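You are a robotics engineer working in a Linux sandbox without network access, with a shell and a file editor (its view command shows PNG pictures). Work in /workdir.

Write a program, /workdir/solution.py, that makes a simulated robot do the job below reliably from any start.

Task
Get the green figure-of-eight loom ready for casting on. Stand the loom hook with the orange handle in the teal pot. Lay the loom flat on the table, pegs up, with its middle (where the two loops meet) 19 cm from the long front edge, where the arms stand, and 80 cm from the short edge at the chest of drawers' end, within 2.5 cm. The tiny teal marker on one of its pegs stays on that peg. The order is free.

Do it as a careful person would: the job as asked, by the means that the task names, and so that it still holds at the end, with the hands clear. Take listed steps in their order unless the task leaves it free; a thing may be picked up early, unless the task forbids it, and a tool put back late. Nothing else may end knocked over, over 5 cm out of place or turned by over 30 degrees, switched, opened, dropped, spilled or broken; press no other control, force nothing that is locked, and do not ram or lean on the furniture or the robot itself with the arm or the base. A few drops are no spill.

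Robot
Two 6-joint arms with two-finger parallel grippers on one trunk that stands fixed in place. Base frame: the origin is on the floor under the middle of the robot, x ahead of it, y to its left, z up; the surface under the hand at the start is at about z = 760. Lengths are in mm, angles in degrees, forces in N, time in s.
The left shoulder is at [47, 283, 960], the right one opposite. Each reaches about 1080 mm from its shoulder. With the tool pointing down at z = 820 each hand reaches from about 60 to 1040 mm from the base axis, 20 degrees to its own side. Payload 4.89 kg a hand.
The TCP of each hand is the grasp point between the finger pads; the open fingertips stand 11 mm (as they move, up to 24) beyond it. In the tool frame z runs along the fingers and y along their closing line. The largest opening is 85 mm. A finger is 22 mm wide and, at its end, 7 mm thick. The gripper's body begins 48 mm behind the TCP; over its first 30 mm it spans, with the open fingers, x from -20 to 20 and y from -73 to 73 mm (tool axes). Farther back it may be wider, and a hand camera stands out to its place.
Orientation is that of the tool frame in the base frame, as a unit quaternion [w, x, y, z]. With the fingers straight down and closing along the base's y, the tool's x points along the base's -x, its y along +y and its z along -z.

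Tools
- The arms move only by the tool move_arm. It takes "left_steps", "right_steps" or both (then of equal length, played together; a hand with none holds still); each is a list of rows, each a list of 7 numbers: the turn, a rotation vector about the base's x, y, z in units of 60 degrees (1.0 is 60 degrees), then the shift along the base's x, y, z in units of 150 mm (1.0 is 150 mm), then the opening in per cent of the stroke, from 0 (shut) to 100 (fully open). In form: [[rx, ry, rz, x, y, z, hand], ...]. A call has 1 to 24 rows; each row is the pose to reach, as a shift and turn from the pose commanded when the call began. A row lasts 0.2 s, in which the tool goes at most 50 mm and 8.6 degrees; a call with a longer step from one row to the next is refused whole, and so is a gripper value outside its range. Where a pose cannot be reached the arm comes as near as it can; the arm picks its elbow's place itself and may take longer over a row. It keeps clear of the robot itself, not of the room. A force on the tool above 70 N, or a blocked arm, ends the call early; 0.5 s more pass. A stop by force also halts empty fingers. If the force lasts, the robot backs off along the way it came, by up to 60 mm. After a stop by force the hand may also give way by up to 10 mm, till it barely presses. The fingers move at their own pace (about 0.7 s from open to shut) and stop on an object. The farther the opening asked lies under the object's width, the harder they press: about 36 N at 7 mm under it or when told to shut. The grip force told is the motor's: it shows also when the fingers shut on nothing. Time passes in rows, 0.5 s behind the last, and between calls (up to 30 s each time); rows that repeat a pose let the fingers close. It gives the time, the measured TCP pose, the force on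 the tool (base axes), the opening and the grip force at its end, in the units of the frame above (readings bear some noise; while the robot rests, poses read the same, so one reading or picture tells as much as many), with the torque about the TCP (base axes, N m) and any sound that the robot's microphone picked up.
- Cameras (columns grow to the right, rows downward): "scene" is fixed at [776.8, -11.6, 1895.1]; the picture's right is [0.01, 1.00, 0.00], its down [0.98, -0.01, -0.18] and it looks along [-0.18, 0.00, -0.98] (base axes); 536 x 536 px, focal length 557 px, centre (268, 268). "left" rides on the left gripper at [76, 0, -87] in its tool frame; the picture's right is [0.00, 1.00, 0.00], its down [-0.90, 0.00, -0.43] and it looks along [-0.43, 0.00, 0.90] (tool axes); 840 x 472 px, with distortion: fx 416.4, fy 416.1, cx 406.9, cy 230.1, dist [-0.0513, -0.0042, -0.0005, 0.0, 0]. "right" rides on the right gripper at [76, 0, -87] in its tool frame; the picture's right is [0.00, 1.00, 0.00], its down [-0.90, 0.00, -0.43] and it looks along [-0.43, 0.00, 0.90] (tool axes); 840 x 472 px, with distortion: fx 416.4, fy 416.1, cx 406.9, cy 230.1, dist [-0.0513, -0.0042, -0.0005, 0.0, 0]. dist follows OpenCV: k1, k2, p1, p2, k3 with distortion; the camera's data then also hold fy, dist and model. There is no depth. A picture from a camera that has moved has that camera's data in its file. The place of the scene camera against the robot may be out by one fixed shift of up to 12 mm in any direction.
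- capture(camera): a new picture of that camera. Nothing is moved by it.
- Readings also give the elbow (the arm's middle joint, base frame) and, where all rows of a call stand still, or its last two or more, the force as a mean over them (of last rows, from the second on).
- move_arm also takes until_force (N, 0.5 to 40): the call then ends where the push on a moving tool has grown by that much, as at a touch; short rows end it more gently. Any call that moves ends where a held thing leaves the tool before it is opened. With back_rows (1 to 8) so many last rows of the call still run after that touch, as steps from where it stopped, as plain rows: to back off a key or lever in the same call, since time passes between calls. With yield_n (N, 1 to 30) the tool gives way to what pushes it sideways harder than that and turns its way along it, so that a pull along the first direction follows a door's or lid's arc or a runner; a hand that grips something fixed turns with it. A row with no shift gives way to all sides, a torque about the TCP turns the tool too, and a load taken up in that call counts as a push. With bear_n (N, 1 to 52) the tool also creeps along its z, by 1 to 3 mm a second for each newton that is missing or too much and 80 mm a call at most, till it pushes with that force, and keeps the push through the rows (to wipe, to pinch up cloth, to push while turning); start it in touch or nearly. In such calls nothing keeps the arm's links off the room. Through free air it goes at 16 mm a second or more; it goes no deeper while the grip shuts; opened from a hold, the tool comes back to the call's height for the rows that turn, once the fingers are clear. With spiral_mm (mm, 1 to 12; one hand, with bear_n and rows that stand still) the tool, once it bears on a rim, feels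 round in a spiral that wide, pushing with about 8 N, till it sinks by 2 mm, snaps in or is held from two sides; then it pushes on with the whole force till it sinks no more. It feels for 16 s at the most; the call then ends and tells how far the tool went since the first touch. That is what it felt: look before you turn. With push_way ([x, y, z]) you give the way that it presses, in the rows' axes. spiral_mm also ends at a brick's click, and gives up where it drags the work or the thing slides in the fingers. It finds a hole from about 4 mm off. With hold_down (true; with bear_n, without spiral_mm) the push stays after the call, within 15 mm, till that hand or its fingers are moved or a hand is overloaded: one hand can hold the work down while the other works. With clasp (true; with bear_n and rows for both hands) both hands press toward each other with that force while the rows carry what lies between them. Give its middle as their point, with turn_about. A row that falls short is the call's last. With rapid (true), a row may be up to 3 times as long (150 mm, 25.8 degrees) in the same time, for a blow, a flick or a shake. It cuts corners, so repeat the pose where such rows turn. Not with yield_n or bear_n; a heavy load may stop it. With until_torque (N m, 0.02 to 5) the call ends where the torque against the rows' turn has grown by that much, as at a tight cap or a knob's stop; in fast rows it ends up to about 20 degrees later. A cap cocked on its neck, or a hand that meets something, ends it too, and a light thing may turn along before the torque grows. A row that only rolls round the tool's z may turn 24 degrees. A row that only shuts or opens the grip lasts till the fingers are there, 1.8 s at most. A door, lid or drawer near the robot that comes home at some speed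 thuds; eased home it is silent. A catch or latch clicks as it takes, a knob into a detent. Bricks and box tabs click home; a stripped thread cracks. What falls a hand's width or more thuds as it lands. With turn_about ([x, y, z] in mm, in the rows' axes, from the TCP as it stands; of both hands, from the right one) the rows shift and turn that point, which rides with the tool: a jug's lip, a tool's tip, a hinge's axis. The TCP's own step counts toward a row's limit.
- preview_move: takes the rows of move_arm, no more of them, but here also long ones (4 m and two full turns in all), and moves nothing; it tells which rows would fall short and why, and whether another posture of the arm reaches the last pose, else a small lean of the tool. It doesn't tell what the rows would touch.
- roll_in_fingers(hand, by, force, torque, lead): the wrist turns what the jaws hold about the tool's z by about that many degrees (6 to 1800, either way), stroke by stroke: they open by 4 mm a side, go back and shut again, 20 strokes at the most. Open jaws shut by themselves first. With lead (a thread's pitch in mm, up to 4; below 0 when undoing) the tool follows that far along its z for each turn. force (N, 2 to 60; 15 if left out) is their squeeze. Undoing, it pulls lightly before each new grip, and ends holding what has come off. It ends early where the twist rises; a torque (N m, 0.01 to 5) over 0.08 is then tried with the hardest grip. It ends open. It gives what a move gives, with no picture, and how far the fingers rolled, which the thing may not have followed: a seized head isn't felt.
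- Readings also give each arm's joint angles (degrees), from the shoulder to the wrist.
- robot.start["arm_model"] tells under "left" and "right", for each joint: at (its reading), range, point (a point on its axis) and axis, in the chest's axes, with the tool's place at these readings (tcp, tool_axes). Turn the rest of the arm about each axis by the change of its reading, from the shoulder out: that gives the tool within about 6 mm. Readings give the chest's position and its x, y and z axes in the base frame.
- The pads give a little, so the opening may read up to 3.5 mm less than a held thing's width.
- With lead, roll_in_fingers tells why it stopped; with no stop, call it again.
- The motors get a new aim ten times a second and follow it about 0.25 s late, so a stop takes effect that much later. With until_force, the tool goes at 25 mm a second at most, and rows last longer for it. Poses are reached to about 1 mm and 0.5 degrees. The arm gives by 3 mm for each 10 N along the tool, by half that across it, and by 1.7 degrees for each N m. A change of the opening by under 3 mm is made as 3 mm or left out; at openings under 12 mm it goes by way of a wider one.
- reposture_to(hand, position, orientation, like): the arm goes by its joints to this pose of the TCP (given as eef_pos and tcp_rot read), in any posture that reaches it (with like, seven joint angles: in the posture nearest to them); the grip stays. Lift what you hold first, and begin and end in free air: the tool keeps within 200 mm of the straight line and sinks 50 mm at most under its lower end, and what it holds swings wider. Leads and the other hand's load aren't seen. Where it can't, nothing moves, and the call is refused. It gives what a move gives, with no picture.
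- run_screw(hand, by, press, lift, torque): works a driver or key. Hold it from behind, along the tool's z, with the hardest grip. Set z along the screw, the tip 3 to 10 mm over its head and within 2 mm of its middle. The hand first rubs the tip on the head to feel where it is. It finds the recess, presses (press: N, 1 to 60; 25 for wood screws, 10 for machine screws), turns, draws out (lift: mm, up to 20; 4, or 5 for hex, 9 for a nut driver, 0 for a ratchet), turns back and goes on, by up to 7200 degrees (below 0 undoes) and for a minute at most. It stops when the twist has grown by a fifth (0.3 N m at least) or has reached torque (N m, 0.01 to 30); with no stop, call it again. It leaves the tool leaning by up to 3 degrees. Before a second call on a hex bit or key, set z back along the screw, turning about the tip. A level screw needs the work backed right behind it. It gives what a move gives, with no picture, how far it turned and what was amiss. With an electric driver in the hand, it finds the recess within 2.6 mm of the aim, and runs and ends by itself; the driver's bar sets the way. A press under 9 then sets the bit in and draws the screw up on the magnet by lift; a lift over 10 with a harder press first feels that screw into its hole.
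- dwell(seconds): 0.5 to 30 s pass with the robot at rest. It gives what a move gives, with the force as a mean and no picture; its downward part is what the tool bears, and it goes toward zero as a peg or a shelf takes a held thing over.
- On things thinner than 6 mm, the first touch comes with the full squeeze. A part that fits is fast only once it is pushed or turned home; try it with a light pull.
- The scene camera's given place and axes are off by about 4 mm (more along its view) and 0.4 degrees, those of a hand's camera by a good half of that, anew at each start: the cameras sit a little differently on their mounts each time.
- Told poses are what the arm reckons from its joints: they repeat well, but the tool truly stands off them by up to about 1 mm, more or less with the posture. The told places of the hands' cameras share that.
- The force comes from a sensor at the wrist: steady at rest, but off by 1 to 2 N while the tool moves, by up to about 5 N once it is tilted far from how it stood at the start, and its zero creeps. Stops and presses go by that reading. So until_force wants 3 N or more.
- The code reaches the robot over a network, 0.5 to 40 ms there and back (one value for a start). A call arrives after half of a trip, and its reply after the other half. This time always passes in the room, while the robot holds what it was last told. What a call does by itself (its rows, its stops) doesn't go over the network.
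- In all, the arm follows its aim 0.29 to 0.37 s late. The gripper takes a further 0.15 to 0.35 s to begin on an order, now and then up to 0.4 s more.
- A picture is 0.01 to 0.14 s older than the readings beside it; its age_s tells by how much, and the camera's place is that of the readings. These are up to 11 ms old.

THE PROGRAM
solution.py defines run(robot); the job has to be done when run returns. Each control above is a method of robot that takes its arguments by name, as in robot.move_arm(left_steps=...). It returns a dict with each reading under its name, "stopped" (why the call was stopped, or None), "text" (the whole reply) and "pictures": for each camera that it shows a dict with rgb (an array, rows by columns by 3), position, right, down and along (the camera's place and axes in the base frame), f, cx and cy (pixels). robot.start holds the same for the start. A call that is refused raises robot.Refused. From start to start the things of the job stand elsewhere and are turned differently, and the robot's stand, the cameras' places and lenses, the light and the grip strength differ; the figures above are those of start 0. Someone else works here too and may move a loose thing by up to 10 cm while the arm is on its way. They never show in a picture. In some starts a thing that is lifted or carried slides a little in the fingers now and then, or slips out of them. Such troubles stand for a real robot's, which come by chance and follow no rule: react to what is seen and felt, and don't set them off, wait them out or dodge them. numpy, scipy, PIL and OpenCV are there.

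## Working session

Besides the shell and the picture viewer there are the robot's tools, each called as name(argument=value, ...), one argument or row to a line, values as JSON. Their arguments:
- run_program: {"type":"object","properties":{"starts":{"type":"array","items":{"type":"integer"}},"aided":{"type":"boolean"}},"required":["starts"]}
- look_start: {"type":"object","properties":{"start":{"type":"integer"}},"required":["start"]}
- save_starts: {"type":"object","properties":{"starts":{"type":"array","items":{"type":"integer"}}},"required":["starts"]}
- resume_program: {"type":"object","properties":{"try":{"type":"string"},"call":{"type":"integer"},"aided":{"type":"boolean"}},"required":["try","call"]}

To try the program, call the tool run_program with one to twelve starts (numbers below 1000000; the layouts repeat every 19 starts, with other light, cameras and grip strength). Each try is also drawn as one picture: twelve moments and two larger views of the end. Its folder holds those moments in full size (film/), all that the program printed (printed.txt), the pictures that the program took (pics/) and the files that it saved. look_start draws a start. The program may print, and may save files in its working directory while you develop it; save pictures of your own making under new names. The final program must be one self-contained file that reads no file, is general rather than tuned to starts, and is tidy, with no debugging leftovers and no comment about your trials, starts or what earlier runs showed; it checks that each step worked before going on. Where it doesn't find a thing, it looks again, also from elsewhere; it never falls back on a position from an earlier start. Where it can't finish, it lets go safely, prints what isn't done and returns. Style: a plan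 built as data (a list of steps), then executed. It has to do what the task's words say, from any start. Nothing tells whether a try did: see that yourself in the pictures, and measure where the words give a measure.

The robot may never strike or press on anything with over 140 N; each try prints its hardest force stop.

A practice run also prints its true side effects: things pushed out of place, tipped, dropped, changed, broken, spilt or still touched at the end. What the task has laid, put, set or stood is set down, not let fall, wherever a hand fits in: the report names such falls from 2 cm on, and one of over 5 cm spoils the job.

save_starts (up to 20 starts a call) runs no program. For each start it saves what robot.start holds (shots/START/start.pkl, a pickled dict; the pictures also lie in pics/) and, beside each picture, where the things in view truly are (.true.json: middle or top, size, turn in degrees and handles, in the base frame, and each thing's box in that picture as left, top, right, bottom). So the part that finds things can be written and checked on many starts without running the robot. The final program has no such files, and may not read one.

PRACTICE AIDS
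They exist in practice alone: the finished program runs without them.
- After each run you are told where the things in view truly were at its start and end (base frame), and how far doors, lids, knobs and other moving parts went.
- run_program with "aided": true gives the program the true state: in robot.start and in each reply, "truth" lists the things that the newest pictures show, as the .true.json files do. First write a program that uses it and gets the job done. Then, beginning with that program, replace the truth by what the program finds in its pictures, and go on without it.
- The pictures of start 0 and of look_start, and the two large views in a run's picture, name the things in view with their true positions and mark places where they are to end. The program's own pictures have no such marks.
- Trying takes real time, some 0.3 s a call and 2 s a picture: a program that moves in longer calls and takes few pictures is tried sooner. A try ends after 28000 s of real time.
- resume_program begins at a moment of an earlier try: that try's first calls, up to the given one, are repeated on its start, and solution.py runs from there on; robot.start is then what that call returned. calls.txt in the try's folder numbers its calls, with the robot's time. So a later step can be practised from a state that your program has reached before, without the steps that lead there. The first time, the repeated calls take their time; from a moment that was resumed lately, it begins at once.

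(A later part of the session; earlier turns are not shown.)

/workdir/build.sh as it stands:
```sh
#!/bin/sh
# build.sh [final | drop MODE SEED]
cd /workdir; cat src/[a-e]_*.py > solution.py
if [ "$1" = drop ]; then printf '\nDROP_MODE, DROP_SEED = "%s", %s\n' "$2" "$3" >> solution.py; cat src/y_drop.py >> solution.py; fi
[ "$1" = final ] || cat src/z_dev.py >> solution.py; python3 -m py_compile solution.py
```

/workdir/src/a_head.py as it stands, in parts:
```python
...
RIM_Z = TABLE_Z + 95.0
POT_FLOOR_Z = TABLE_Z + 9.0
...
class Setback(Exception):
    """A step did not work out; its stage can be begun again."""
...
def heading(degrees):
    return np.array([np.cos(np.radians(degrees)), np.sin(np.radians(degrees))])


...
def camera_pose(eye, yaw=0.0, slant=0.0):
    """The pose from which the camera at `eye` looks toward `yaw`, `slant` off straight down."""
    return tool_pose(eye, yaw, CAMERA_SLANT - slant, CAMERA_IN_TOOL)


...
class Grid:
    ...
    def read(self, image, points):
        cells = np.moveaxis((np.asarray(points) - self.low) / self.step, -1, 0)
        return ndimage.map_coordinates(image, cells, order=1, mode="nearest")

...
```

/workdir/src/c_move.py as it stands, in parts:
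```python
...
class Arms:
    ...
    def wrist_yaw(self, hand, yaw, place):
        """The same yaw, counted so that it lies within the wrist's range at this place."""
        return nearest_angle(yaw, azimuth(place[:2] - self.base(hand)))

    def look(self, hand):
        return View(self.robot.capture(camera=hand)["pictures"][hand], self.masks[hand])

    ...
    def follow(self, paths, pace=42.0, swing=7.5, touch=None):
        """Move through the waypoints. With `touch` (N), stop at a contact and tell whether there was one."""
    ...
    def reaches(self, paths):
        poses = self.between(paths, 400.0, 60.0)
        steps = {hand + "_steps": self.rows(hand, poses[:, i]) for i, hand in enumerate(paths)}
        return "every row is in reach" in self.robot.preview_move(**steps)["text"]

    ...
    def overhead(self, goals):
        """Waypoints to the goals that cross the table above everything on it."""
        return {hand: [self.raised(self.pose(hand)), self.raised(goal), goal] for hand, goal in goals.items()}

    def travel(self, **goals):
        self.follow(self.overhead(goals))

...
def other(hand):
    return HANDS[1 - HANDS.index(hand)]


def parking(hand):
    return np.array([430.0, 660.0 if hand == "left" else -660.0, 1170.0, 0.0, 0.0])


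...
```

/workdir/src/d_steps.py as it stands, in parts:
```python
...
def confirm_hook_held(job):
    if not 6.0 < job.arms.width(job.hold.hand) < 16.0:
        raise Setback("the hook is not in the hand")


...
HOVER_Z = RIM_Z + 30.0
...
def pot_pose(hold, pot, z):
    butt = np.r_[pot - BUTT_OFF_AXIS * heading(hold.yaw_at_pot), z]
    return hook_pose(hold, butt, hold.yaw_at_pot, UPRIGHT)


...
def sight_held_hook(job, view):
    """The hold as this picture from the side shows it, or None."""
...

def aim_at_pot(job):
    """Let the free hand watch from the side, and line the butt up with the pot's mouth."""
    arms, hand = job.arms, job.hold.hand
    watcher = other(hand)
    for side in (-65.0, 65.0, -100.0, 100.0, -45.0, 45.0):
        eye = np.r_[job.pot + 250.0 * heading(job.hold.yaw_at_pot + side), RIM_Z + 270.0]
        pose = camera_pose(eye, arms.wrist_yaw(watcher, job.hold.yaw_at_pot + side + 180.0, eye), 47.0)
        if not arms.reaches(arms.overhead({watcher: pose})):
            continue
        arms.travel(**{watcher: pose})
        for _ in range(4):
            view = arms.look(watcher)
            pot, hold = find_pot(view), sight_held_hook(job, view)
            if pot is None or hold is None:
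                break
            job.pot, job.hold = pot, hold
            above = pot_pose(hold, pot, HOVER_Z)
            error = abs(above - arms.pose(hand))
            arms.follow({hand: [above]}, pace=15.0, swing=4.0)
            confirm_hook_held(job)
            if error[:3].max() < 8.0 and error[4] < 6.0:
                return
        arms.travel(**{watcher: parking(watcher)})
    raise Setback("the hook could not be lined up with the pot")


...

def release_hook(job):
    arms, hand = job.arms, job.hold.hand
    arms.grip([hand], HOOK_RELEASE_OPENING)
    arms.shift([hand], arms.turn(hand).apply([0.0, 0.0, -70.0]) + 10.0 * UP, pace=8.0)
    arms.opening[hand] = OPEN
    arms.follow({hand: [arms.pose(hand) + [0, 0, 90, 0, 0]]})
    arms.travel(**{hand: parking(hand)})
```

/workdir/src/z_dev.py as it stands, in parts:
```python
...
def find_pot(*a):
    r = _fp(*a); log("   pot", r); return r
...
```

```bash
cd /workdir && awk '/DROP/{f=1} f' runs/011_start48/log.txt | grep -v "shaft\|^   -> None" | cut -c1-230 | awk '/== seat_hook/{g++} g<2' | tail -62
```

```text
== make_hook_handy t 103.5
== grip_hook t 103.5
   #78 t104.8 r[ 390.5 -553.3  900.1] w84.7 F[-1.   0.2  0.4]   
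   #79 t106.7 r[ 390.5 -553.2  900.2] w38.0 F[-1.3  0.   0. ]   
   #80 t111.8 r[ 390.9 -553.2  793. ] w38.0 F[-1.   0.1  0.5] 5.0  
   #81 t115.0 r[ 390.7 -552.9  785.4] w38.0 F[-1.   0.   0.7] 4.0 stopped in row 13 (right hand): the force on the tool changed by as much as was asked; the commanded pose now lies on the row's li 
   #82 t115.9 r[ 390.9 -552.9  787.3] w38.0 F[-1.   0.2  0. ]   
   #83 t117.5 r[ 390.8 -552.9  787.3] w12.3 F[-0.9  0.1  0.1]   
   #84 t119.0 r[ 390.5 -552.8  809.2] w12.3 F[-1.1  0.1 -0.4]   
== _drop_carry t 119.0
    way_round_loom None
   #85 t124.1 r[ 367.2 -472.7  976.4] w12.3 F[ 1.2 -0.1  1.9]   
   #86 t125.2 r[ 355.  -434.3  976.4] w12.3 F[ 1.1 -0.3  2.3]   
== seat_hook t 125.2
   #87 preview ['left_steps'] left hand would fall short: row 4, 5, 6 (row 4: the arm would meet the other arm; short by 103.0 mm and 4.0 degrees; no clear posture reaches the last pose from here)
   #88 preview ['left_steps'] left hand would fall short: row 5, 6 (row 5: joint 3 at its end (1 is at the shoulder); short by 184.0 mm and 31.0 degrees; no clear posture reaches the last pose from here)
   #89 preview ['left_steps'] left hand would fall short: row 4, 5 (row 4: the arm would meet the other arm; short by 313.0 mm and 7.0 degrees; no clear posture reaches the last pose from here)
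   #90 preview ['left_steps'] left hand would fall short: row 4, 5 (row 4: joint 3 at its end (1 is at the shoulder); short by 57.0 mm and 8.0 degrees; no clear posture reaches the last pose from here; it does with the tool turned
   #91 preview ['left_steps'] left hand would fall short: row 4, 5, 6 (row 4: the arm would meet the other arm; short by 115.0 mm and 6.0 degrees; no clear posture reaches the last pose from here)
   #92 preview ['left_steps'] left hand would fall short: row 5, 6 (row 5: joint 3 at its end (1 is at the shoulder); short by 238.0 mm and 44.0 degrees; no clear posture reaches the last pose from here)
   !! Setback('the hook could not be lined up with the pot')
   #93 t126.6 l[ 430.   660.  1169.8] w84.7 F[-0.3  0.1 -0.1]   
   #94 t129.8 r[ 391.3 -552.1  899.7] w12.3 F[-0.5  0.5  0.1]   
   #95 t134.9 r[ 390.9 -553.6  792.9] w12.3 F[-0.9  0.   0.6] 4.0  
   #96 t137.6 r[ 390.7 -553.5  787.3] w12.3 F[-0.7  0.   0.6] 3.0 stopped in row 11 (right hand): the force on the tool changed by as much as was asked; the commanded pose now lies on the row's li 
   #97 t139.1 r[ 390.7 -553.5  787.3] w26.4 F[-0.7  0.1  0.2]   
    put_hook_down None
   #98 t140.8 r[ 390.3 -553.   970. ] w26.4 F[-0.7 -0.1 -0.1]   
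   #99 t142.9 r[ 390.3 -553.   970.1] w85.1 F[-0.9 -0.1  0. ]   
== hook_in_pot t 142.9
   #101 t146.8 r[ 327.9 -438.2 1045.2] w85.1 F[-0.6 -0.3  0.5]   
   #102 capture {'camera': 'right'}
   pot [ 356.5 -438.5]
   -> False goal [451.6 102.8] loom [451.7 102.8  89.8] place [451.6 102.8  90. ] pot [ 356.5 -438.5] handle [ 405.9 -465.9  765.5  389.8 -558.8  765.5] hold ('right', array([71.1, -0. , 58.8]), np.float64(26.0), array([ 390.8, -5
== find_hook t 146.8
   #104 t148.8 r[ 380.6 -512.5  994.7] w85.1 F[-0.8  0.1  0.5]   
   #105 capture {'camera': 'right'}
== hover_over_hook t 148.8
   #106 t150.1 l[ 430.1  659.9 1169.7] w84.7 F[0.  0.1 0.6]   
   #108 preview ['right_steps'] right hand would fall short: row 8, 9 (row 8: the arm would meet the robot's body; short by 36.0 mm and 16.0 degrees; no clear posture reaches the last pose from here; it does with the tool turned b
    grip_for_pot ('right', array([ 389.1, -553.1,  787.2, -100.5,   26. ]), np.float64(-73.5703190700837), 'room', np.float64(52.1))
   #110 t154.5 l[ 430.2  659.8 1170.5] w84.7 F[ 0.5  0.4 -0.1] r[ 458.  -539.8  883.1] w85.1 F[-0.7 -0.2 -0.3]   
   #111 capture {'camera': 'right'}
   #112 t155.6 r[ 393.3 -526.9  884.4] w85.1 F[-0.3 -0.4  0.4]   
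   #113 capture {'camera': 'right'}
   tri [ 406.3 -466.5  762.3]
   tri [ 389.2 -560.8  761.4]
   #115 preview ['right_steps'] right hand would fall short: row 7, 8 (row 7: the arm would meet the robot's body; short by 38.0 mm and 16.0 degrees; no clear posture reaches the last pose from here; it does with the tool turned b
    grip_for_pot ('right', array([ 390.5, -553.3,  787.2, -100.3,   26. ]), np.float64(-73.5703190700837), 'room', np.float64(52.6))
== make_hook_handy t 155.6
== grip_hook t 155.6
   #117 t157.0 r[ 391.1 -553.2  899.4] w85.1 F[-0.8  0.2 -0.4]   
   #118 t158.9 r[ 391.1 -553.2  899.5] w38.0 F[-0.5  0.4 -0.3]   
   #119 t163.9 r[ 390.7 -553.5  793. ] w38.0 F[-0.8 -0.1  0.2] 5.0  
   #120 t167.1 r[ 390.3 -553.2  785.3] w38.0 F[-0.4 -0.1  0.8] 4.0 stopped in row 13 (right hand): the force on the tool changed by as much as was asked; the commanded pose now lies on the row's li 
   #121 t168.0 r[ 390.2 -553.   787.4] w38.0 F[-0.7 -0.2  0. ]   
   #122 t169.7 r[ 390.2 -552.9  787.4] w12.3 F[-0.5 -0.4  0.1]   
   #123 t171.1 r[ 390.2 -553.1  809.2] w12.3 F[-0.9 -0.2 -0.4]   
== _drop_carry t 171.1
    way_round_loom None
   #124 t176.2 r[ 366.6 -474.4  976.7] w12.3 F[ 1.4 -0.1  2. ]   
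   #125 t177.3 r[ 355.3 -434.2  976.9] w12.3 F[1.2 0.  2.2]   
```

```bash
cd /workdir && python3 - <<'EOF'
p='src/d_steps.py'; s=open(p).read()
a=s.index('def aim_at_pot'); b=s.index('def release_hook')
s=s[:a]+'''def watching_poses(job, watcher):
    """Poses from which the free hand sees the held hook from the side, and the pot under it."""
    for reach, side in itertools.product((250.0, 370.0), (-65.0, 65.0, -100.0, 100.0, -45.0, 45.0, -128.0, 128.0)):
        eye = np.r_[job.pot + reach * heading(job.hold.yaw_at_pot + side), RIM_Z + 270.0]
        yaw = job.arms.wrist_yaw(watcher, job.hold.yaw_at_pot + side + 180.0, eye)
        pose = camera_pose(eye, yaw, np.degrees(np.arctan(reach / 235.0)))
        if job.arms.reaches(job.arms.overhead({watcher: pose})):
            yield pose


def aim_at_pot(job):
    """Line the butt up with the pot's mouth while the free hand watches; tell whether it can watch."""
    arms, hand = job.arms, job.hold.hand
    watcher = other(hand)
    for pose in itertools.islice(watching_poses(job, watcher), 4):
        arms.travel(**{watcher: pose})
        for _ in range(4):
            view = arms.look(watcher)
            pot, hold = find_pot(view), sight_held_hook(job, view)
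            job.pot = job.pot if pot is None else pot
            job.hold = hold or job.hold
            above = pot_pose(job.hold, job.pot, HOVER_Z)
            error = abs(above - arms.pose(hand))
            arms.follow({hand: [above]}, pace=15.0, swing=4.0)
            confirm_hook_held(job)
            if pot is None or hold is None:
                break
            if error[:3].max() < 8.0 and error[4] < 6.0:
                return True
        arms.travel(**{watcher: parking(watcher)})
    return False


def lower_hook(job):
    """Lower the butt till it touches, and tell whether that is at the depth of the pot's floor."""
    arms, hand = job.arms, job.hold.hand
    pose = pot_pose(job.hold, job.pot, POT_FLOOR_Z)
    if not arms.follow({hand: [pose + [0, 0, 10, 0, 0]]}, pace=5.0, touch=4.0):
        arms.follow({hand: [pose - [0, 0, 14, 0, 0]]}, pace=0.9, touch=3.0)
    confirm_hook_held(job)
    return arms.pose(hand)[2] < pose[2] + 18.0


def pot_still_there(job):
    pot = find_pot(job.arms.look(other(job.hold.hand)))
    return pot is not None and np.linalg.norm(pot - job.pot) < 15.0


def seat_hook(job):
    for _ in range(3):
        watched = aim_at_pot(job)
        if lower_hook(job) and (not watched or pot_still_there(job)):
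            return
        job.arms.follow({job.hold.hand: [pot_pose(job.hold, job.pot, HOVER_Z)]}, pace=10.0)
    raise Setback("the hook did not get down into the pot")


'''+s[b:]
open(p,'w').write(s)
EOF
./build.sh drop path 1
```

```text
(no output)
```

run_program(
  starts=[48],
)

```text
start 48: the program ran to its end; ended at 168 s after 113 calls; force stops 0; side effects: none; picture: runs/012_start48/film.png
truly, at the start (base frame, mm): loom hook middle [780.0, 136.0, 766.0], turned -90.0 degrees; hook pot middle [358.0, -439.0, 808.0], turned -104.0 degrees; serpentine knitting loom middle [692.0, 99.0, 777.0], turned -90.0 degrees; craft table front top [390.0, 100.0, 760.0], turned -90.0 degrees; coil stitch marker middle [638.0, 15.0, 772.0], turned -90.0 degrees; ring stitch marker middle [635.0, -228.0, 761.0], turned -30.0 degrees; ring stitch marker middle [590.0, -222.0, 761.0], turned -60.0 degrees; ring stitch marker middle [545.0, -235.0, 761.0], turned -90.0 degrees; knitted swatch middle [643.0, -363.0, 765.0], its own corners [[540.0, -268.0, 765.0], [542.0, -455.0, 765.0], [740.0, -453.0, 765.0], [737.0, -266.0, 765.0]], 100% lying open; coil stitch marker middle [555.0, -183.0, 761.0], turned -90.0 degrees; oval stitch marker middle [554.0, -183.0, 761.0], turned -93.0 degrees; spot key middle [815.0, -229.0, 773.0], slid to -0.0 (shut 0.0, open 1.0); lamp key middle [822.0, -208.0, 773.0], slid to -0.0 (shut 0.0, open 1.0); lamp remote middle [823.0, -203.0, 766.0], turned -110.0 degrees; yarn needle middle [608.0, 505.0, 762.0], turned 6.0 degrees
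truly, at the end (base frame, mm): loom hook middle [366.0, -455.0, 829.0], turned -74.0 degrees; hook pot middle [358.0, -439.0, 808.0], turned -104.0 degrees; serpentine knitting loom middle [451.0, 100.0, 777.0], turned -107.0 degrees; craft table front top [390.0, 100.0, 760.0], turned -90.0 degrees; yarn scale tare button middle [564.0, -640.0, 779.0], slid to -0.0 (shut 0.0, open 2.0); reset key middle [585.0, 561.0, 777.0], slid to -0.0 (shut 0.0, open 1.0); count key middle [600.0, 578.0, 777.0], slid to -0.0 (shut 0.0, open 1.0); row counter middle [610.0, 570.0, 768.0], turned -97.0 degrees
truly, parts that move: spot key slides from 0 (shut) to 1 (open) mm: -0 at the start, -0 to -0 on the way, -0 at the end; lamp key slides from 0 (shut) to 1 (open) mm: -0 at the start, -0 to -0 on the way, -0 at the end; yarn scale tare button slides from 0 (shut) to 2 (open) mm: -0 at the start, -0 to -0 on the way, -0 at the end; reset key slides from 0 (shut) to 1 (open) mm: -0 at the start, -0 to -0 on the way, -0 at the end; count key slides from 0 (shut) to 1 (open) mm: -0 at the start, -0 to -0 on the way, -0 at the end
test drop at [ 409.3 -404.6  976.5  -90.9  -43.9]
stand the hook in the pot: test drop
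Done.
```

```bash
cd /workdir && awk '/== seat_hook/{f=1} /== release_hook/{f=0} f' runs/012_start48/log.txt | grep -v "preview\|^   ->" | cut -c1-120; ./build.sh drop loom 2
```

```text
== seat_hook t 125.2
   #95 t130.6 l[ 440.  -196.7 1083.3] w84.7 F[-0.4  0.7 -0.6]   
   #96 t132.0 l[ 442.6 -317.5 1072.2] w84.7 F[0.5 0.5 0.4]   
   #97 capture {'camera': 'left'}
   pot [ 358.5 -438. ]
   held (array([71.4, -0. , 61.3]), np.float64(29.2))
   #98 t133.2 r[ 358.9 -437.7  977.7] w12.3 F[1.2 0.  2. ]   
   #99 t138.3 r[ 358.7 -438.1  872.2] w12.3 F[ 1.4 -0.1  1.9] 4.0  
   #100 t143.2 r[ 358.3 -437.8  854.9] w12.3 F[0.9 0.  2.4] 3.0 stopped in row 22 (right hand): the force on the tool ch
   #101 capture {'camera': 'left'}
   pot [ 358.5 -436. ]
```

run_program(
  starts=[57,60,61,62,63,65],
)

```text
start 57: the program ran to its end; ended at 162 s after 96 calls; force stops 0; side effects: none; picture: runs/013_start57/film.png
truly, at the start (base frame, mm): loom hook middle [880.0, 186.0, 766.0], turned -90.0 degrees; hook pot middle [541.0, -293.0, 808.0], turned -75.0 degrees; serpentine knitting loom middle [792.0, 150.0, 777.0], turned -90.0 degrees; craft table front top [490.0, 150.0, 760.0], turned -90.0 degrees; yarn needle middle [708.0, 555.0, 762.0], turned 6.0 degrees; reset key middle [685.0, 612.0, 777.0], slid to -0.0 (shut 0.0, open 1.0); count key middle [700.0, 628.0, 777.0], slid to -0.0 (shut 0.0, open 1.0); row counter middle [710.0, 620.0, 768.0], turned -97.0 degrees; oval stitch marker middle [654.0, -133.0, 761.0], turned -93.0 degrees; ring stitch marker middle [645.0, -185.0, 761.0], turned -90.0 degrees; ring stitch marker middle [690.0, -172.0, 761.0], turned -60.0 degrees; ring stitch marker middle [735.0, -178.0, 761.0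], turned -30.0 degrees
truly, at the end (base frame, mm): loom hook middle [566.0, -305.0, 829.0], turned -25.0 degrees; hook pot middle [547.0, -295.0, 808.0], turned -78.0 degrees; serpentine knitting loom middle [550.0, 147.0, 777.0], turned -107.0 degrees; craft table front top [490.0, 150.0, 760.0], turned -90.0 degrees
truly, parts that move: reset key slides from 0 (shut) to 1 (open) mm: -0 at the start, -0 to -0 on the way, -0 at the end; count key slides from 0 (shut) to 1 (open) mm: -0 at the start, -0 to -0 on the way, -0 at the end; yarn scale tare button slides from 0 (shut) to 2 (open) mm: -0 at the start, -0 to -0 on the way, -0 at the end; spot key slides from 0 (shut) to 1 (open) mm: -0 at the start, -0 to -0 on the way, -0 at the end; lamp key slides from 0 (shut) to 1 (open) mm: -0 at the start, -0 to -0 on the way, -0 at the end
test drop at [534.2 276.2 835.1 -12.7  26.3]
stand the hook in the pot: test drop
Done.

start 60: the program ran to its end; ended at 151 s after 98 calls; force stops 0; side effects: none; picture: runs/013_start60/film.png
truly, at the start (base frame, mm): loom hook middle [780.0, 186.0, 766.0], turned -90.0 degrees; hook pot middle [464.0, -410.0, 808.0], turned -97.0 degrees; serpentine knitting loom middle [692.0, 150.0, 777.0], turned -90.0 degrees; craft table front top [390.0, 150.0, 760.0], turned -90.0 degrees; ring stitch marker middle [545.0, -185.0, 761.0], turned -90.0 degrees; coil stitch marker middle [555.0, -133.0, 761.0], turned -90.0 degrees; oval stitch marker middle [554.0, -133.0, 761.0], turned -93.0 degrees; ring stitch marker middle [590.0, -172.0, 761.0], turned -60.0 degrees; ring stitch marker middle [635.0, -178.0, 761.0], turned -30.0 degrees; coil stitch marker middle [638.0, 65.0, 772.0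], turned -90.0 degrees; knitted swatch middle [644.0, -313.0, 765.0], its own corners [[540.0, -218.0, 765.0], [542.0, -405.0, 765.0], [740.0, -403.0, 765.0], [737.0, -216.0, 765.0]], 100% lying open; yarn needle middle [608.0, 555.0, 762.0], turned 6.0 degrees
truly, at the end (base frame, mm): loom hook middle [467.0, -436.0, 829.0], turned -82.0 degrees; hook pot middle [466.0, -416.0, 808.0], turned -94.0 degrees; serpentine knitting loom middle [448.0, 150.0, 777.0], turned -107.0 degrees; craft table front top [390.0, 150.0, 760.0], turned -90.0 degrees; yarn scale tare button middle [564.0, -590.0, 779.0], slid to -0.0 (shut 0.0, open 2.0); reset key middle [585.0, 612.0, 777.0], slid to -0.0 (shut 0.0, open 1.0); count key middle [600.0, 628.0, 777.0], slid to -0.0 (shut 0.0, open 1.0); row counter middle [610.0, 620.0, 768.0], turned -97.0 degrees
truly, parts that move: yarn scale tare button slides from 0 (shut) to 2 (open) mm: -0 at the start, -0 to -0 on the way, -0 at the end; spot key slides from 0 (shut) to 1 (open) mm: -0 at the start, -0 to -0 on the way, -0 at the end; lamp key slides from 0 (shut) to 1 (open) mm: -0 at the start, -0 to -0 on the way, -0 at the end; reset key slides from 0 (shut) to 1 (open) mm: -0 at the start, -0 to -0 on the way, -0 at the end; count key slides from 0 (shut) to 1 (open) mm: -0 at the start, -0 to -0 on the way, -0 at the end; notions box lid turns from 0 (shut) to 115 (open) degrees: -0 at the start, -0 to -0 on the way, -0 at the end
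test drop at [435.3 231.  834.3  -8.5  26.1]
stand the hook in the pot: test drop
Done.

start 61: the program ran to its end; ended at 303 s after 201 calls; force stops 0; side effects: none; picture: runs/013_start61/film.png
truly, at the start (base frame, mm): loom hook middle [830.0, 136.0, 766.0], turned -90.0 degrees; hook pot middle [502.0, -321.0, 808.0], turned 156.0 degrees; serpentine knitting loom middle [742.0, 99.0, 777.0], turned -90.0 degrees; craft table front top [440.0, 100.0, 760.0], turned -90.0 degrees; yarn needle middle [658.0, 505.0, 762.0], turned 6.0 degrees; ring stitch marker middle [595.0, -235.0, 761.0], turned -90.0 degrees; reset key middle [635.0, 561.0, 777.0], slid to -0.0 (shut 0.0, open 1.0); ring stitch marker middle [640.0, -222.0, 761.0], turned -60.0 degrees; oval stitch marker middle [604.0, -183.0, 761.0], turned -93.0 degrees; ring stitch marker middle [685.0, -228.0, 761.0], turned -30.0 degrees; count key middle [650.0, 578.0, 777.0], slid to -0.0 (shut 0.0, open 1.0); row counter middle [660.0, 570.0, 768.0], turned -97.0 degrees; knitted swatch middle [693.0, -363.0, 765.0], its own corners [[590.0, -268.0, 765.0], [592.0, -455.0, 765.0], [790.0, -453.0, 765.0], [787.0, -266.0, 765.0]], 100% lying open; coil stitch marker middle [688.0, 15.0, 772.0], turned -90.0 degrees
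truly, at the end (base frame, mm): loom hook middle [472.0, 228.0, 767.0], turned -91.0 degrees; hook pot middle [502.0, -321.0, 808.0], turned 156.0 degrees; serpentine knitting loom middle [500.0, 102.0, 777.0], turned -107.0 degrees; craft table front top [440.0, 100.0, 760.0], turned -90.0 degrees; yarn scale tare button middle [614.0, -640.0, 779.0], slid to -0.0 (shut 0.0, open 2.0)
truly, parts that move: reset key slides from 0 (shut) to 1 (open) mm: -0 at the start, -0 to -0 on the way, -0 at the end; count key slides from 0 (shut) to 1 (open) mm: -0 at the start, -0 to -0 on the way, -0 at the end; yarn scale tare button slides from 0 (shut) to 2 (open) mm: -0 at the start, -0 to -0 on the way, -0 at the end; spot key slides from 0 (shut) to 1 (open) mm: -0 at the start, -0 to -0 on the way, -0 at the end; lamp key slides from 0 (shut) to 1 (open) mm: -0 at the start, -0 to -0 on the way, -0 at the end
lay the loom in its place: a move was stopped: stopped in row 12 (right hand): the held thing left the tool; the commanded pose is now the measured one
test drop at [495.  221.7 834.7 -93.4  25.9]
stand the hook in the pot: test drop
stand the hook in the pot: a finger came down on something beside the hook
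stand the hook in the pot: a finger came down on something beside the hook
stand the hook in the pot: a finger came down on something beside the hook
stand the hook in the pot: a finger came down on something beside the hook
stand the hook in the pot: a finger came down on something beside the hook
stand the hook in the pot: a finger came down on something beside the hook
stand the hook in the pot: a finger came down on something beside the hook
Not done: stand the hook in the pot; see that the loom is still in its place

start 62: the program ran to its end; ended at 433 s after 327 calls; force stops 0; side effects: none; picture: runs/013_start62/film.png
truly, at the start (base frame, mm): loom hook middle [880.0, 186.0, 766.0], turned -90.0 degrees; hook pot middle [568.0, -374.0, 808.0], turned -154.0 degrees; serpentine knitting loom middle [792.0, 150.0, 777.0], turned -90.0 degrees; craft table front top [490.0, 150.0, 760.0], turned -90.0 degrees; ring stitch marker middle [645.0, -185.0, 761.0], turned -90.0 degrees; coil stitch marker middle [655.0, -133.0, 761.0], turned -90.0 degrees; oval stitch marker middle [654.0, -133.0, 761.0], turned -93.0 degrees; ring stitch marker middle [690.0, -172.0, 761.0], turned -60.0 degrees; ring stitch marker middle [735.0, -178.0, 761.0], turned -30.0 degrees; knitted swatch middle [744.0, -313.0, 765.0], its own corners [[640.0, -218.0, 765.0], [642.0, -405.0, 765.0], [840.0, -403.0, 765.0], [837.0, -216.0, 765.0]], 100% lying open
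truly, at the end (base frame, mm): loom hook middle [585.0, -379.0, 830.0], turned -20.0 degrees; hook pot middle [568.0, -374.0, 808.0], turned -154.0 degrees; serpentine knitting loom middle [548.0, 152.0, 777.0], turned -108.0 degrees; craft table front top [490.0, 150.0, 760.0], turned -90.0 degrees
truly, parts that move: yarn scale tare button slides from 0 (shut) to 2 (open) mm: -0 at the start, -0 to -0 on the way, -0 at the end; count key slides from 0 (shut) to 1 (open) mm: -0 at the start, -0 to -0 on the way, -0 at the end; spot key slides from 0 (shut) to 1 (open) mm: -0 at the start, -0 to -0 on the way, -0 at the end; lamp key slides from 0 (shut) to 1 (open) mm: -0 at the start, -0 to -0 on the way, -0 at the end; reset key slides from 0 (shut) to 1 (open) mm: -0 at the start, -0 to -0 on the way, -0 at the end
lay the loom in its place: a move was stopped: stopped in row 8 (left hand): the held thing left the tool; the commanded pose is now the measured one
lay the loom in its place: a move was stopped: stopped in row 10 (left hand): the held thing left the tool; the commanded pose is now the measured one
lay the loom in its place: a move was stopped: stopped in row 13 (right hand): the held thing left the tool; the commanded pose is now the measured one
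test drop at [615.9 -85.5 834.3 -60.7  26.4]
stand the hook in the pot: test drop
stand the hook in the pot: a move was stopped: stopped in row 8 (left hand): the held thing left the tool; the commanded pose is now the measured one
stand the hook in the pot: a move was stopped: stopped in row 10 (left hand): the held thing left the tool; the commanded pose is now the measured one
stand the hook in the pot: a move was stopped: stopped in row 4 (right hand): the held thing left the tool; the commanded pose is now the measured one
stand the hook in the pot: an arm fell short of its pose
stand the hook in the pot: an arm fell short of its pose
stand the hook in the pot: a move was stopped: stopped in row 4 (right hand): the held thing left the tool; the commanded pose is now the measured one
Done.

start 63: the program ran to its end; ended at 260 s after 171 calls; force stops 0; side effects: none; picture: runs/013_start63/film.png
truly, at the start (base frame, mm): loom hook middle [830.0, 136.0, 766.0], turned -90.0 degrees; hook pot middle [515.0, -230.0, 808.0], turned 101.0 degrees; serpentine knitting loom middle [742.0, 99.0, 777.0], turned -90.0 degrees; craft table front top [440.0, 100.0, 760.0], turned -90.0 degrees; coil stitch marker middle [605.0, -184.0, 761.0], turned -90.0 degrees; oval stitch marker middle [604.0, -183.0, 761.0], turned -93.0 degrees; ring stitch marker middle [640.0, -222.0, 761.0], turned -60.0 degrees; ring stitch marker middle [595.0, -235.0, 761.0], turned -90.0 degrees; ring stitch marker middle [685.0, -228.0, 761.0], turned -30.0 degrees; coil stitch marker middle [688.0, 15.0, 772.0], turned -90.0 degrees; knitted swatch middle [693.0, -363.0, 765.0], its own corners [[590.0, -268.0, 765.0], [592.0, -455.0, 765.0], [790.0, -453.0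, 765.0], [787.0, -266.0, 765.0]], 100% lying open; spot key middle [865.0, -229.0, 773.0], slid to -0.0 (shut 0.0, open 1.0); lamp key middle [872.0, -208.0, 773.0], slid to -0.0 (shut 0.0, open 1.0); lamp remote middle [873.0, -203.0, 766.0], turned -110.0 degrees
truly, at the end (base frame, mm): loom hook middle [515.0, -248.0, 830.0], turned -84.0 degrees; hook pot middle [515.0, -230.0, 808.0], turned 101.0 degrees; serpentine knitting loom middle [502.0, 100.0, 777.0], turned -94.0 degrees; craft table front top [440.0, 100.0, 760.0], turned -90.0 degrees; yarn scale tare button middle [614.0, -640.0, 779.0], slid to -0.0 (shut 0.0, open 2.0)
truly, parts that move: spot key slides from 0 (shut) to 1 (open) mm: -0 at the start, -0 to -0 on the way, -0 at the end; lamp key slides from 0 (shut) to 1 (open) mm: -0 at the start, -0 to -0 on the way, -0 at the end; yarn scale tare button slides from 0 (shut) to 2 (open) mm: -0 at the start, -0 to -0 on the way, -0 at the end; reset key slides from 0 (shut) to 1 (open) mm: -0 at the start, -0 to -0 on the way, -0 at the end; count key slides from 0 (shut) to 1 (open) mm: -0 at the start, -0 to -0 on the way, -0 at the end
lay the loom in its place: a move was stopped: stopped in row 22 (left hand): the held thing left the tool; the commanded pose is now the measured one
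stand the hook in the pot: a move was stopped: stopped in row 20 (left hand): the held thing left the tool; the commanded pose is now the measured one
stand the hook in the pot: a move was stopped: stopped in row 15 (left hand): the held thing left the tool; the commanded pose is now the measured one
Done.

start 65: the program ran to its end; ended at 334 s after 223 calls; force stops 0; side effects: none; picture: runs/013_start65/film.png
truly, at the start (base frame, mm): loom hook middle [830.0, 136.0, 766.0], turned -90.0 degrees; hook pot middle [396.0, -354.0, 808.0], turned 119.0 degrees; serpentine knitting loom middle [742.0, 99.0, 777.0], turned -90.0 degrees; craft table front top [440.0, 100.0, 760.0], turned -90.0 degrees; ring stitch marker middle [595.0, -235.0, 761.0], turned -90.0 degrees; ring stitch marker middle [640.0, -222.0, 761.0], turned -60.0 degrees; coil stitch marker middle [605.0, -184.0, 761.0], turned -90.0 degrees; oval stitch marker middle [604.0, -183.0, 761.0], turned -93.0 degrees; ring stitch marker middle [685.0, -228.0, 761.0], turned -30.0 degrees; knitted swatch middle [693.0, -363.0, 765.0], its own corners [[590.0, -268.0, 765.0], [592.0, -455.0, 765.0], [790.0, -453.0, 765.0], [787.0, -266.0, 765.0]], 100% lying open
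truly, at the end (base frame, mm): loom hook middle [541.0, 250.0, 769.0], turned -74.0 degrees; hook pot middle [396.0, -354.0, 808.0], turned 119.0 degrees; serpentine knitting loom middle [505.0, 109.0, 777.0], turned -108.0 degrees; craft table front top [440.0, 100.0, 760.0], turned -90.0 degrees; yarn scale tare button middle [614.0, -640.0, 779.0], slid to -0.0 (shut 0.0, open 2.0)
truly, parts that move: yarn scale tare button slides from 0 (shut) to 2 (open) mm: -0 at the start, -0 to -0 on the way, -0 at the end; spot key slides from 0 (shut) to 1 (open) mm: -0 at the start, -0 to -0 on the way, -0 at the end; lamp key slides from 0 (shut) to 1 (open) mm: -0 at the start, -0 to -0 on the way, -0 at the end; reset key slides from 0 (shut) to 1 (open) mm: -0 at the start, -0 to -0 on the way, -0 at the end; count key slides from 0 (shut) to 1 (open) mm: -0 at the start, -0 to -0 on the way, -0 at the end
lay the loom in its place: a move was stopped: stopped in row 10 (left hand): the held thing left the tool; the commanded pose is now the measured one
lay the loom in its place: a move was stopped: stopped in row 7 (left hand): the held thing left the tool; the commanded pose is now the measured one
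test drop at [553.1 236.4 835.2 -66.8  25.7]
stand the hook in the pot: test drop
stand the hook in the pot: a finger came down on something beside the hook
stand the hook in the pot: a finger came down on something beside the hook
stand the hook in the pot: a finger came down on something beside the hook
stand the hook in the pot: a finger came down on something beside the hook
stand the hook in the pot: a finger came down on something beside the hook
stand the hook in the pot: a finger came down on something beside the hook
stand the hook in the pot: the hook is not in the hand
Not done: stand the hook in the pot; see that the loom is still in its place
```

```bash
cd /workdir; for s in 61 65; do echo "=== $s"; awk '/DROP/{f=1} f' runs/013_start$s/log.txt | grep "tri\|grip_for_pot\|any_grip\|5.0 \|4.0 \|!!" | cut -c1-140 | head -12; done; echo "=== 62"; grep -B5 "fell short" runs/013_start62/log.txt | cut -c1-200; ls runs/013_start61/pics | grep png | tail -4;  ls runs/013_start65/pics | grep png | tail -4
```

```text
=== 61
   !! Setback('test drop')
    grip_for_pot None
   #78 preview ['right_steps'] right hand would fall short: row 4, 5, 6, 7 (row 4: the arm would meet the other arm; short by 42.0 mm and 4.
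    any_grip ('left', array([470.4, 223.8, 784.8, -91.2,   0. ]), None, 'room', np.float64(-12.1))
   tri [473.8 299.9 769.1]
   tri [471.9 204.9 768.6]
    grip_for_pot None
    any_grip ('left', array([472.3, 222.1, 784.8, -91.1,   0. ]), None, 'room', np.float64(-10.3))
   #87 t137.8 l[472.6 221.7 810.7] w38.3 F[ 0.7 -0.1  1.4] 5.0 stopped in row 20 (left hand): the force on the tool changed by as much as wa
   !! Setback('a finger came down on something beside the hook')
   #91 t144.0 r[ 474.1 -321.9 1044.8] w85.1 F[ 0.  -0.5 -1.1]   
    grip_for_pot None
=== 65
   !! Setback('test drop')
   #89 t142.0 r[ 364.4 -349.7 1044.7] w85.0 F[ 0.4 -0.8  0.8]   
   #94 t148.2 r[ 430.2 -659.8 1169.9] w85.0 F[-0.1  0.5  0.2]   
    grip_for_pot None
    any_grip ('left', array([520.7, 294.4, 784.8, 107.6,   0. ]), None, 'room', np.float64(-7.8))
   #96 t152.4 l[458.9 273.2 893.2] w84.6 F[ 0.3 -0.3  0.9] r[ 430.  -659.8 1170.1] w85.0 F[-0.3  0.1  0.3]   
   tri [515.9 315.2 764.3]
   tri [543.7 224.2 768.3]
    grip_for_pot None
    any_grip ('left', array([521.3, 297.6, 784.8, 107. ,   0. ]), None, 'room', np.float64(-9.5))
   #103 t160.9 l[522.2 298.  810.7] w37.8 F[ 0.3 -0.6  1.3] 5.0 stopped in row 20 (left hand): the force on the tool changed by as much as w
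   !! Setback('a finger came down on something beside the hook')
=== 62
216_left.png
220_left.png
222_left.png
232_right.png
235_left.png
240_left.png
242_left.png
257_right.png
```

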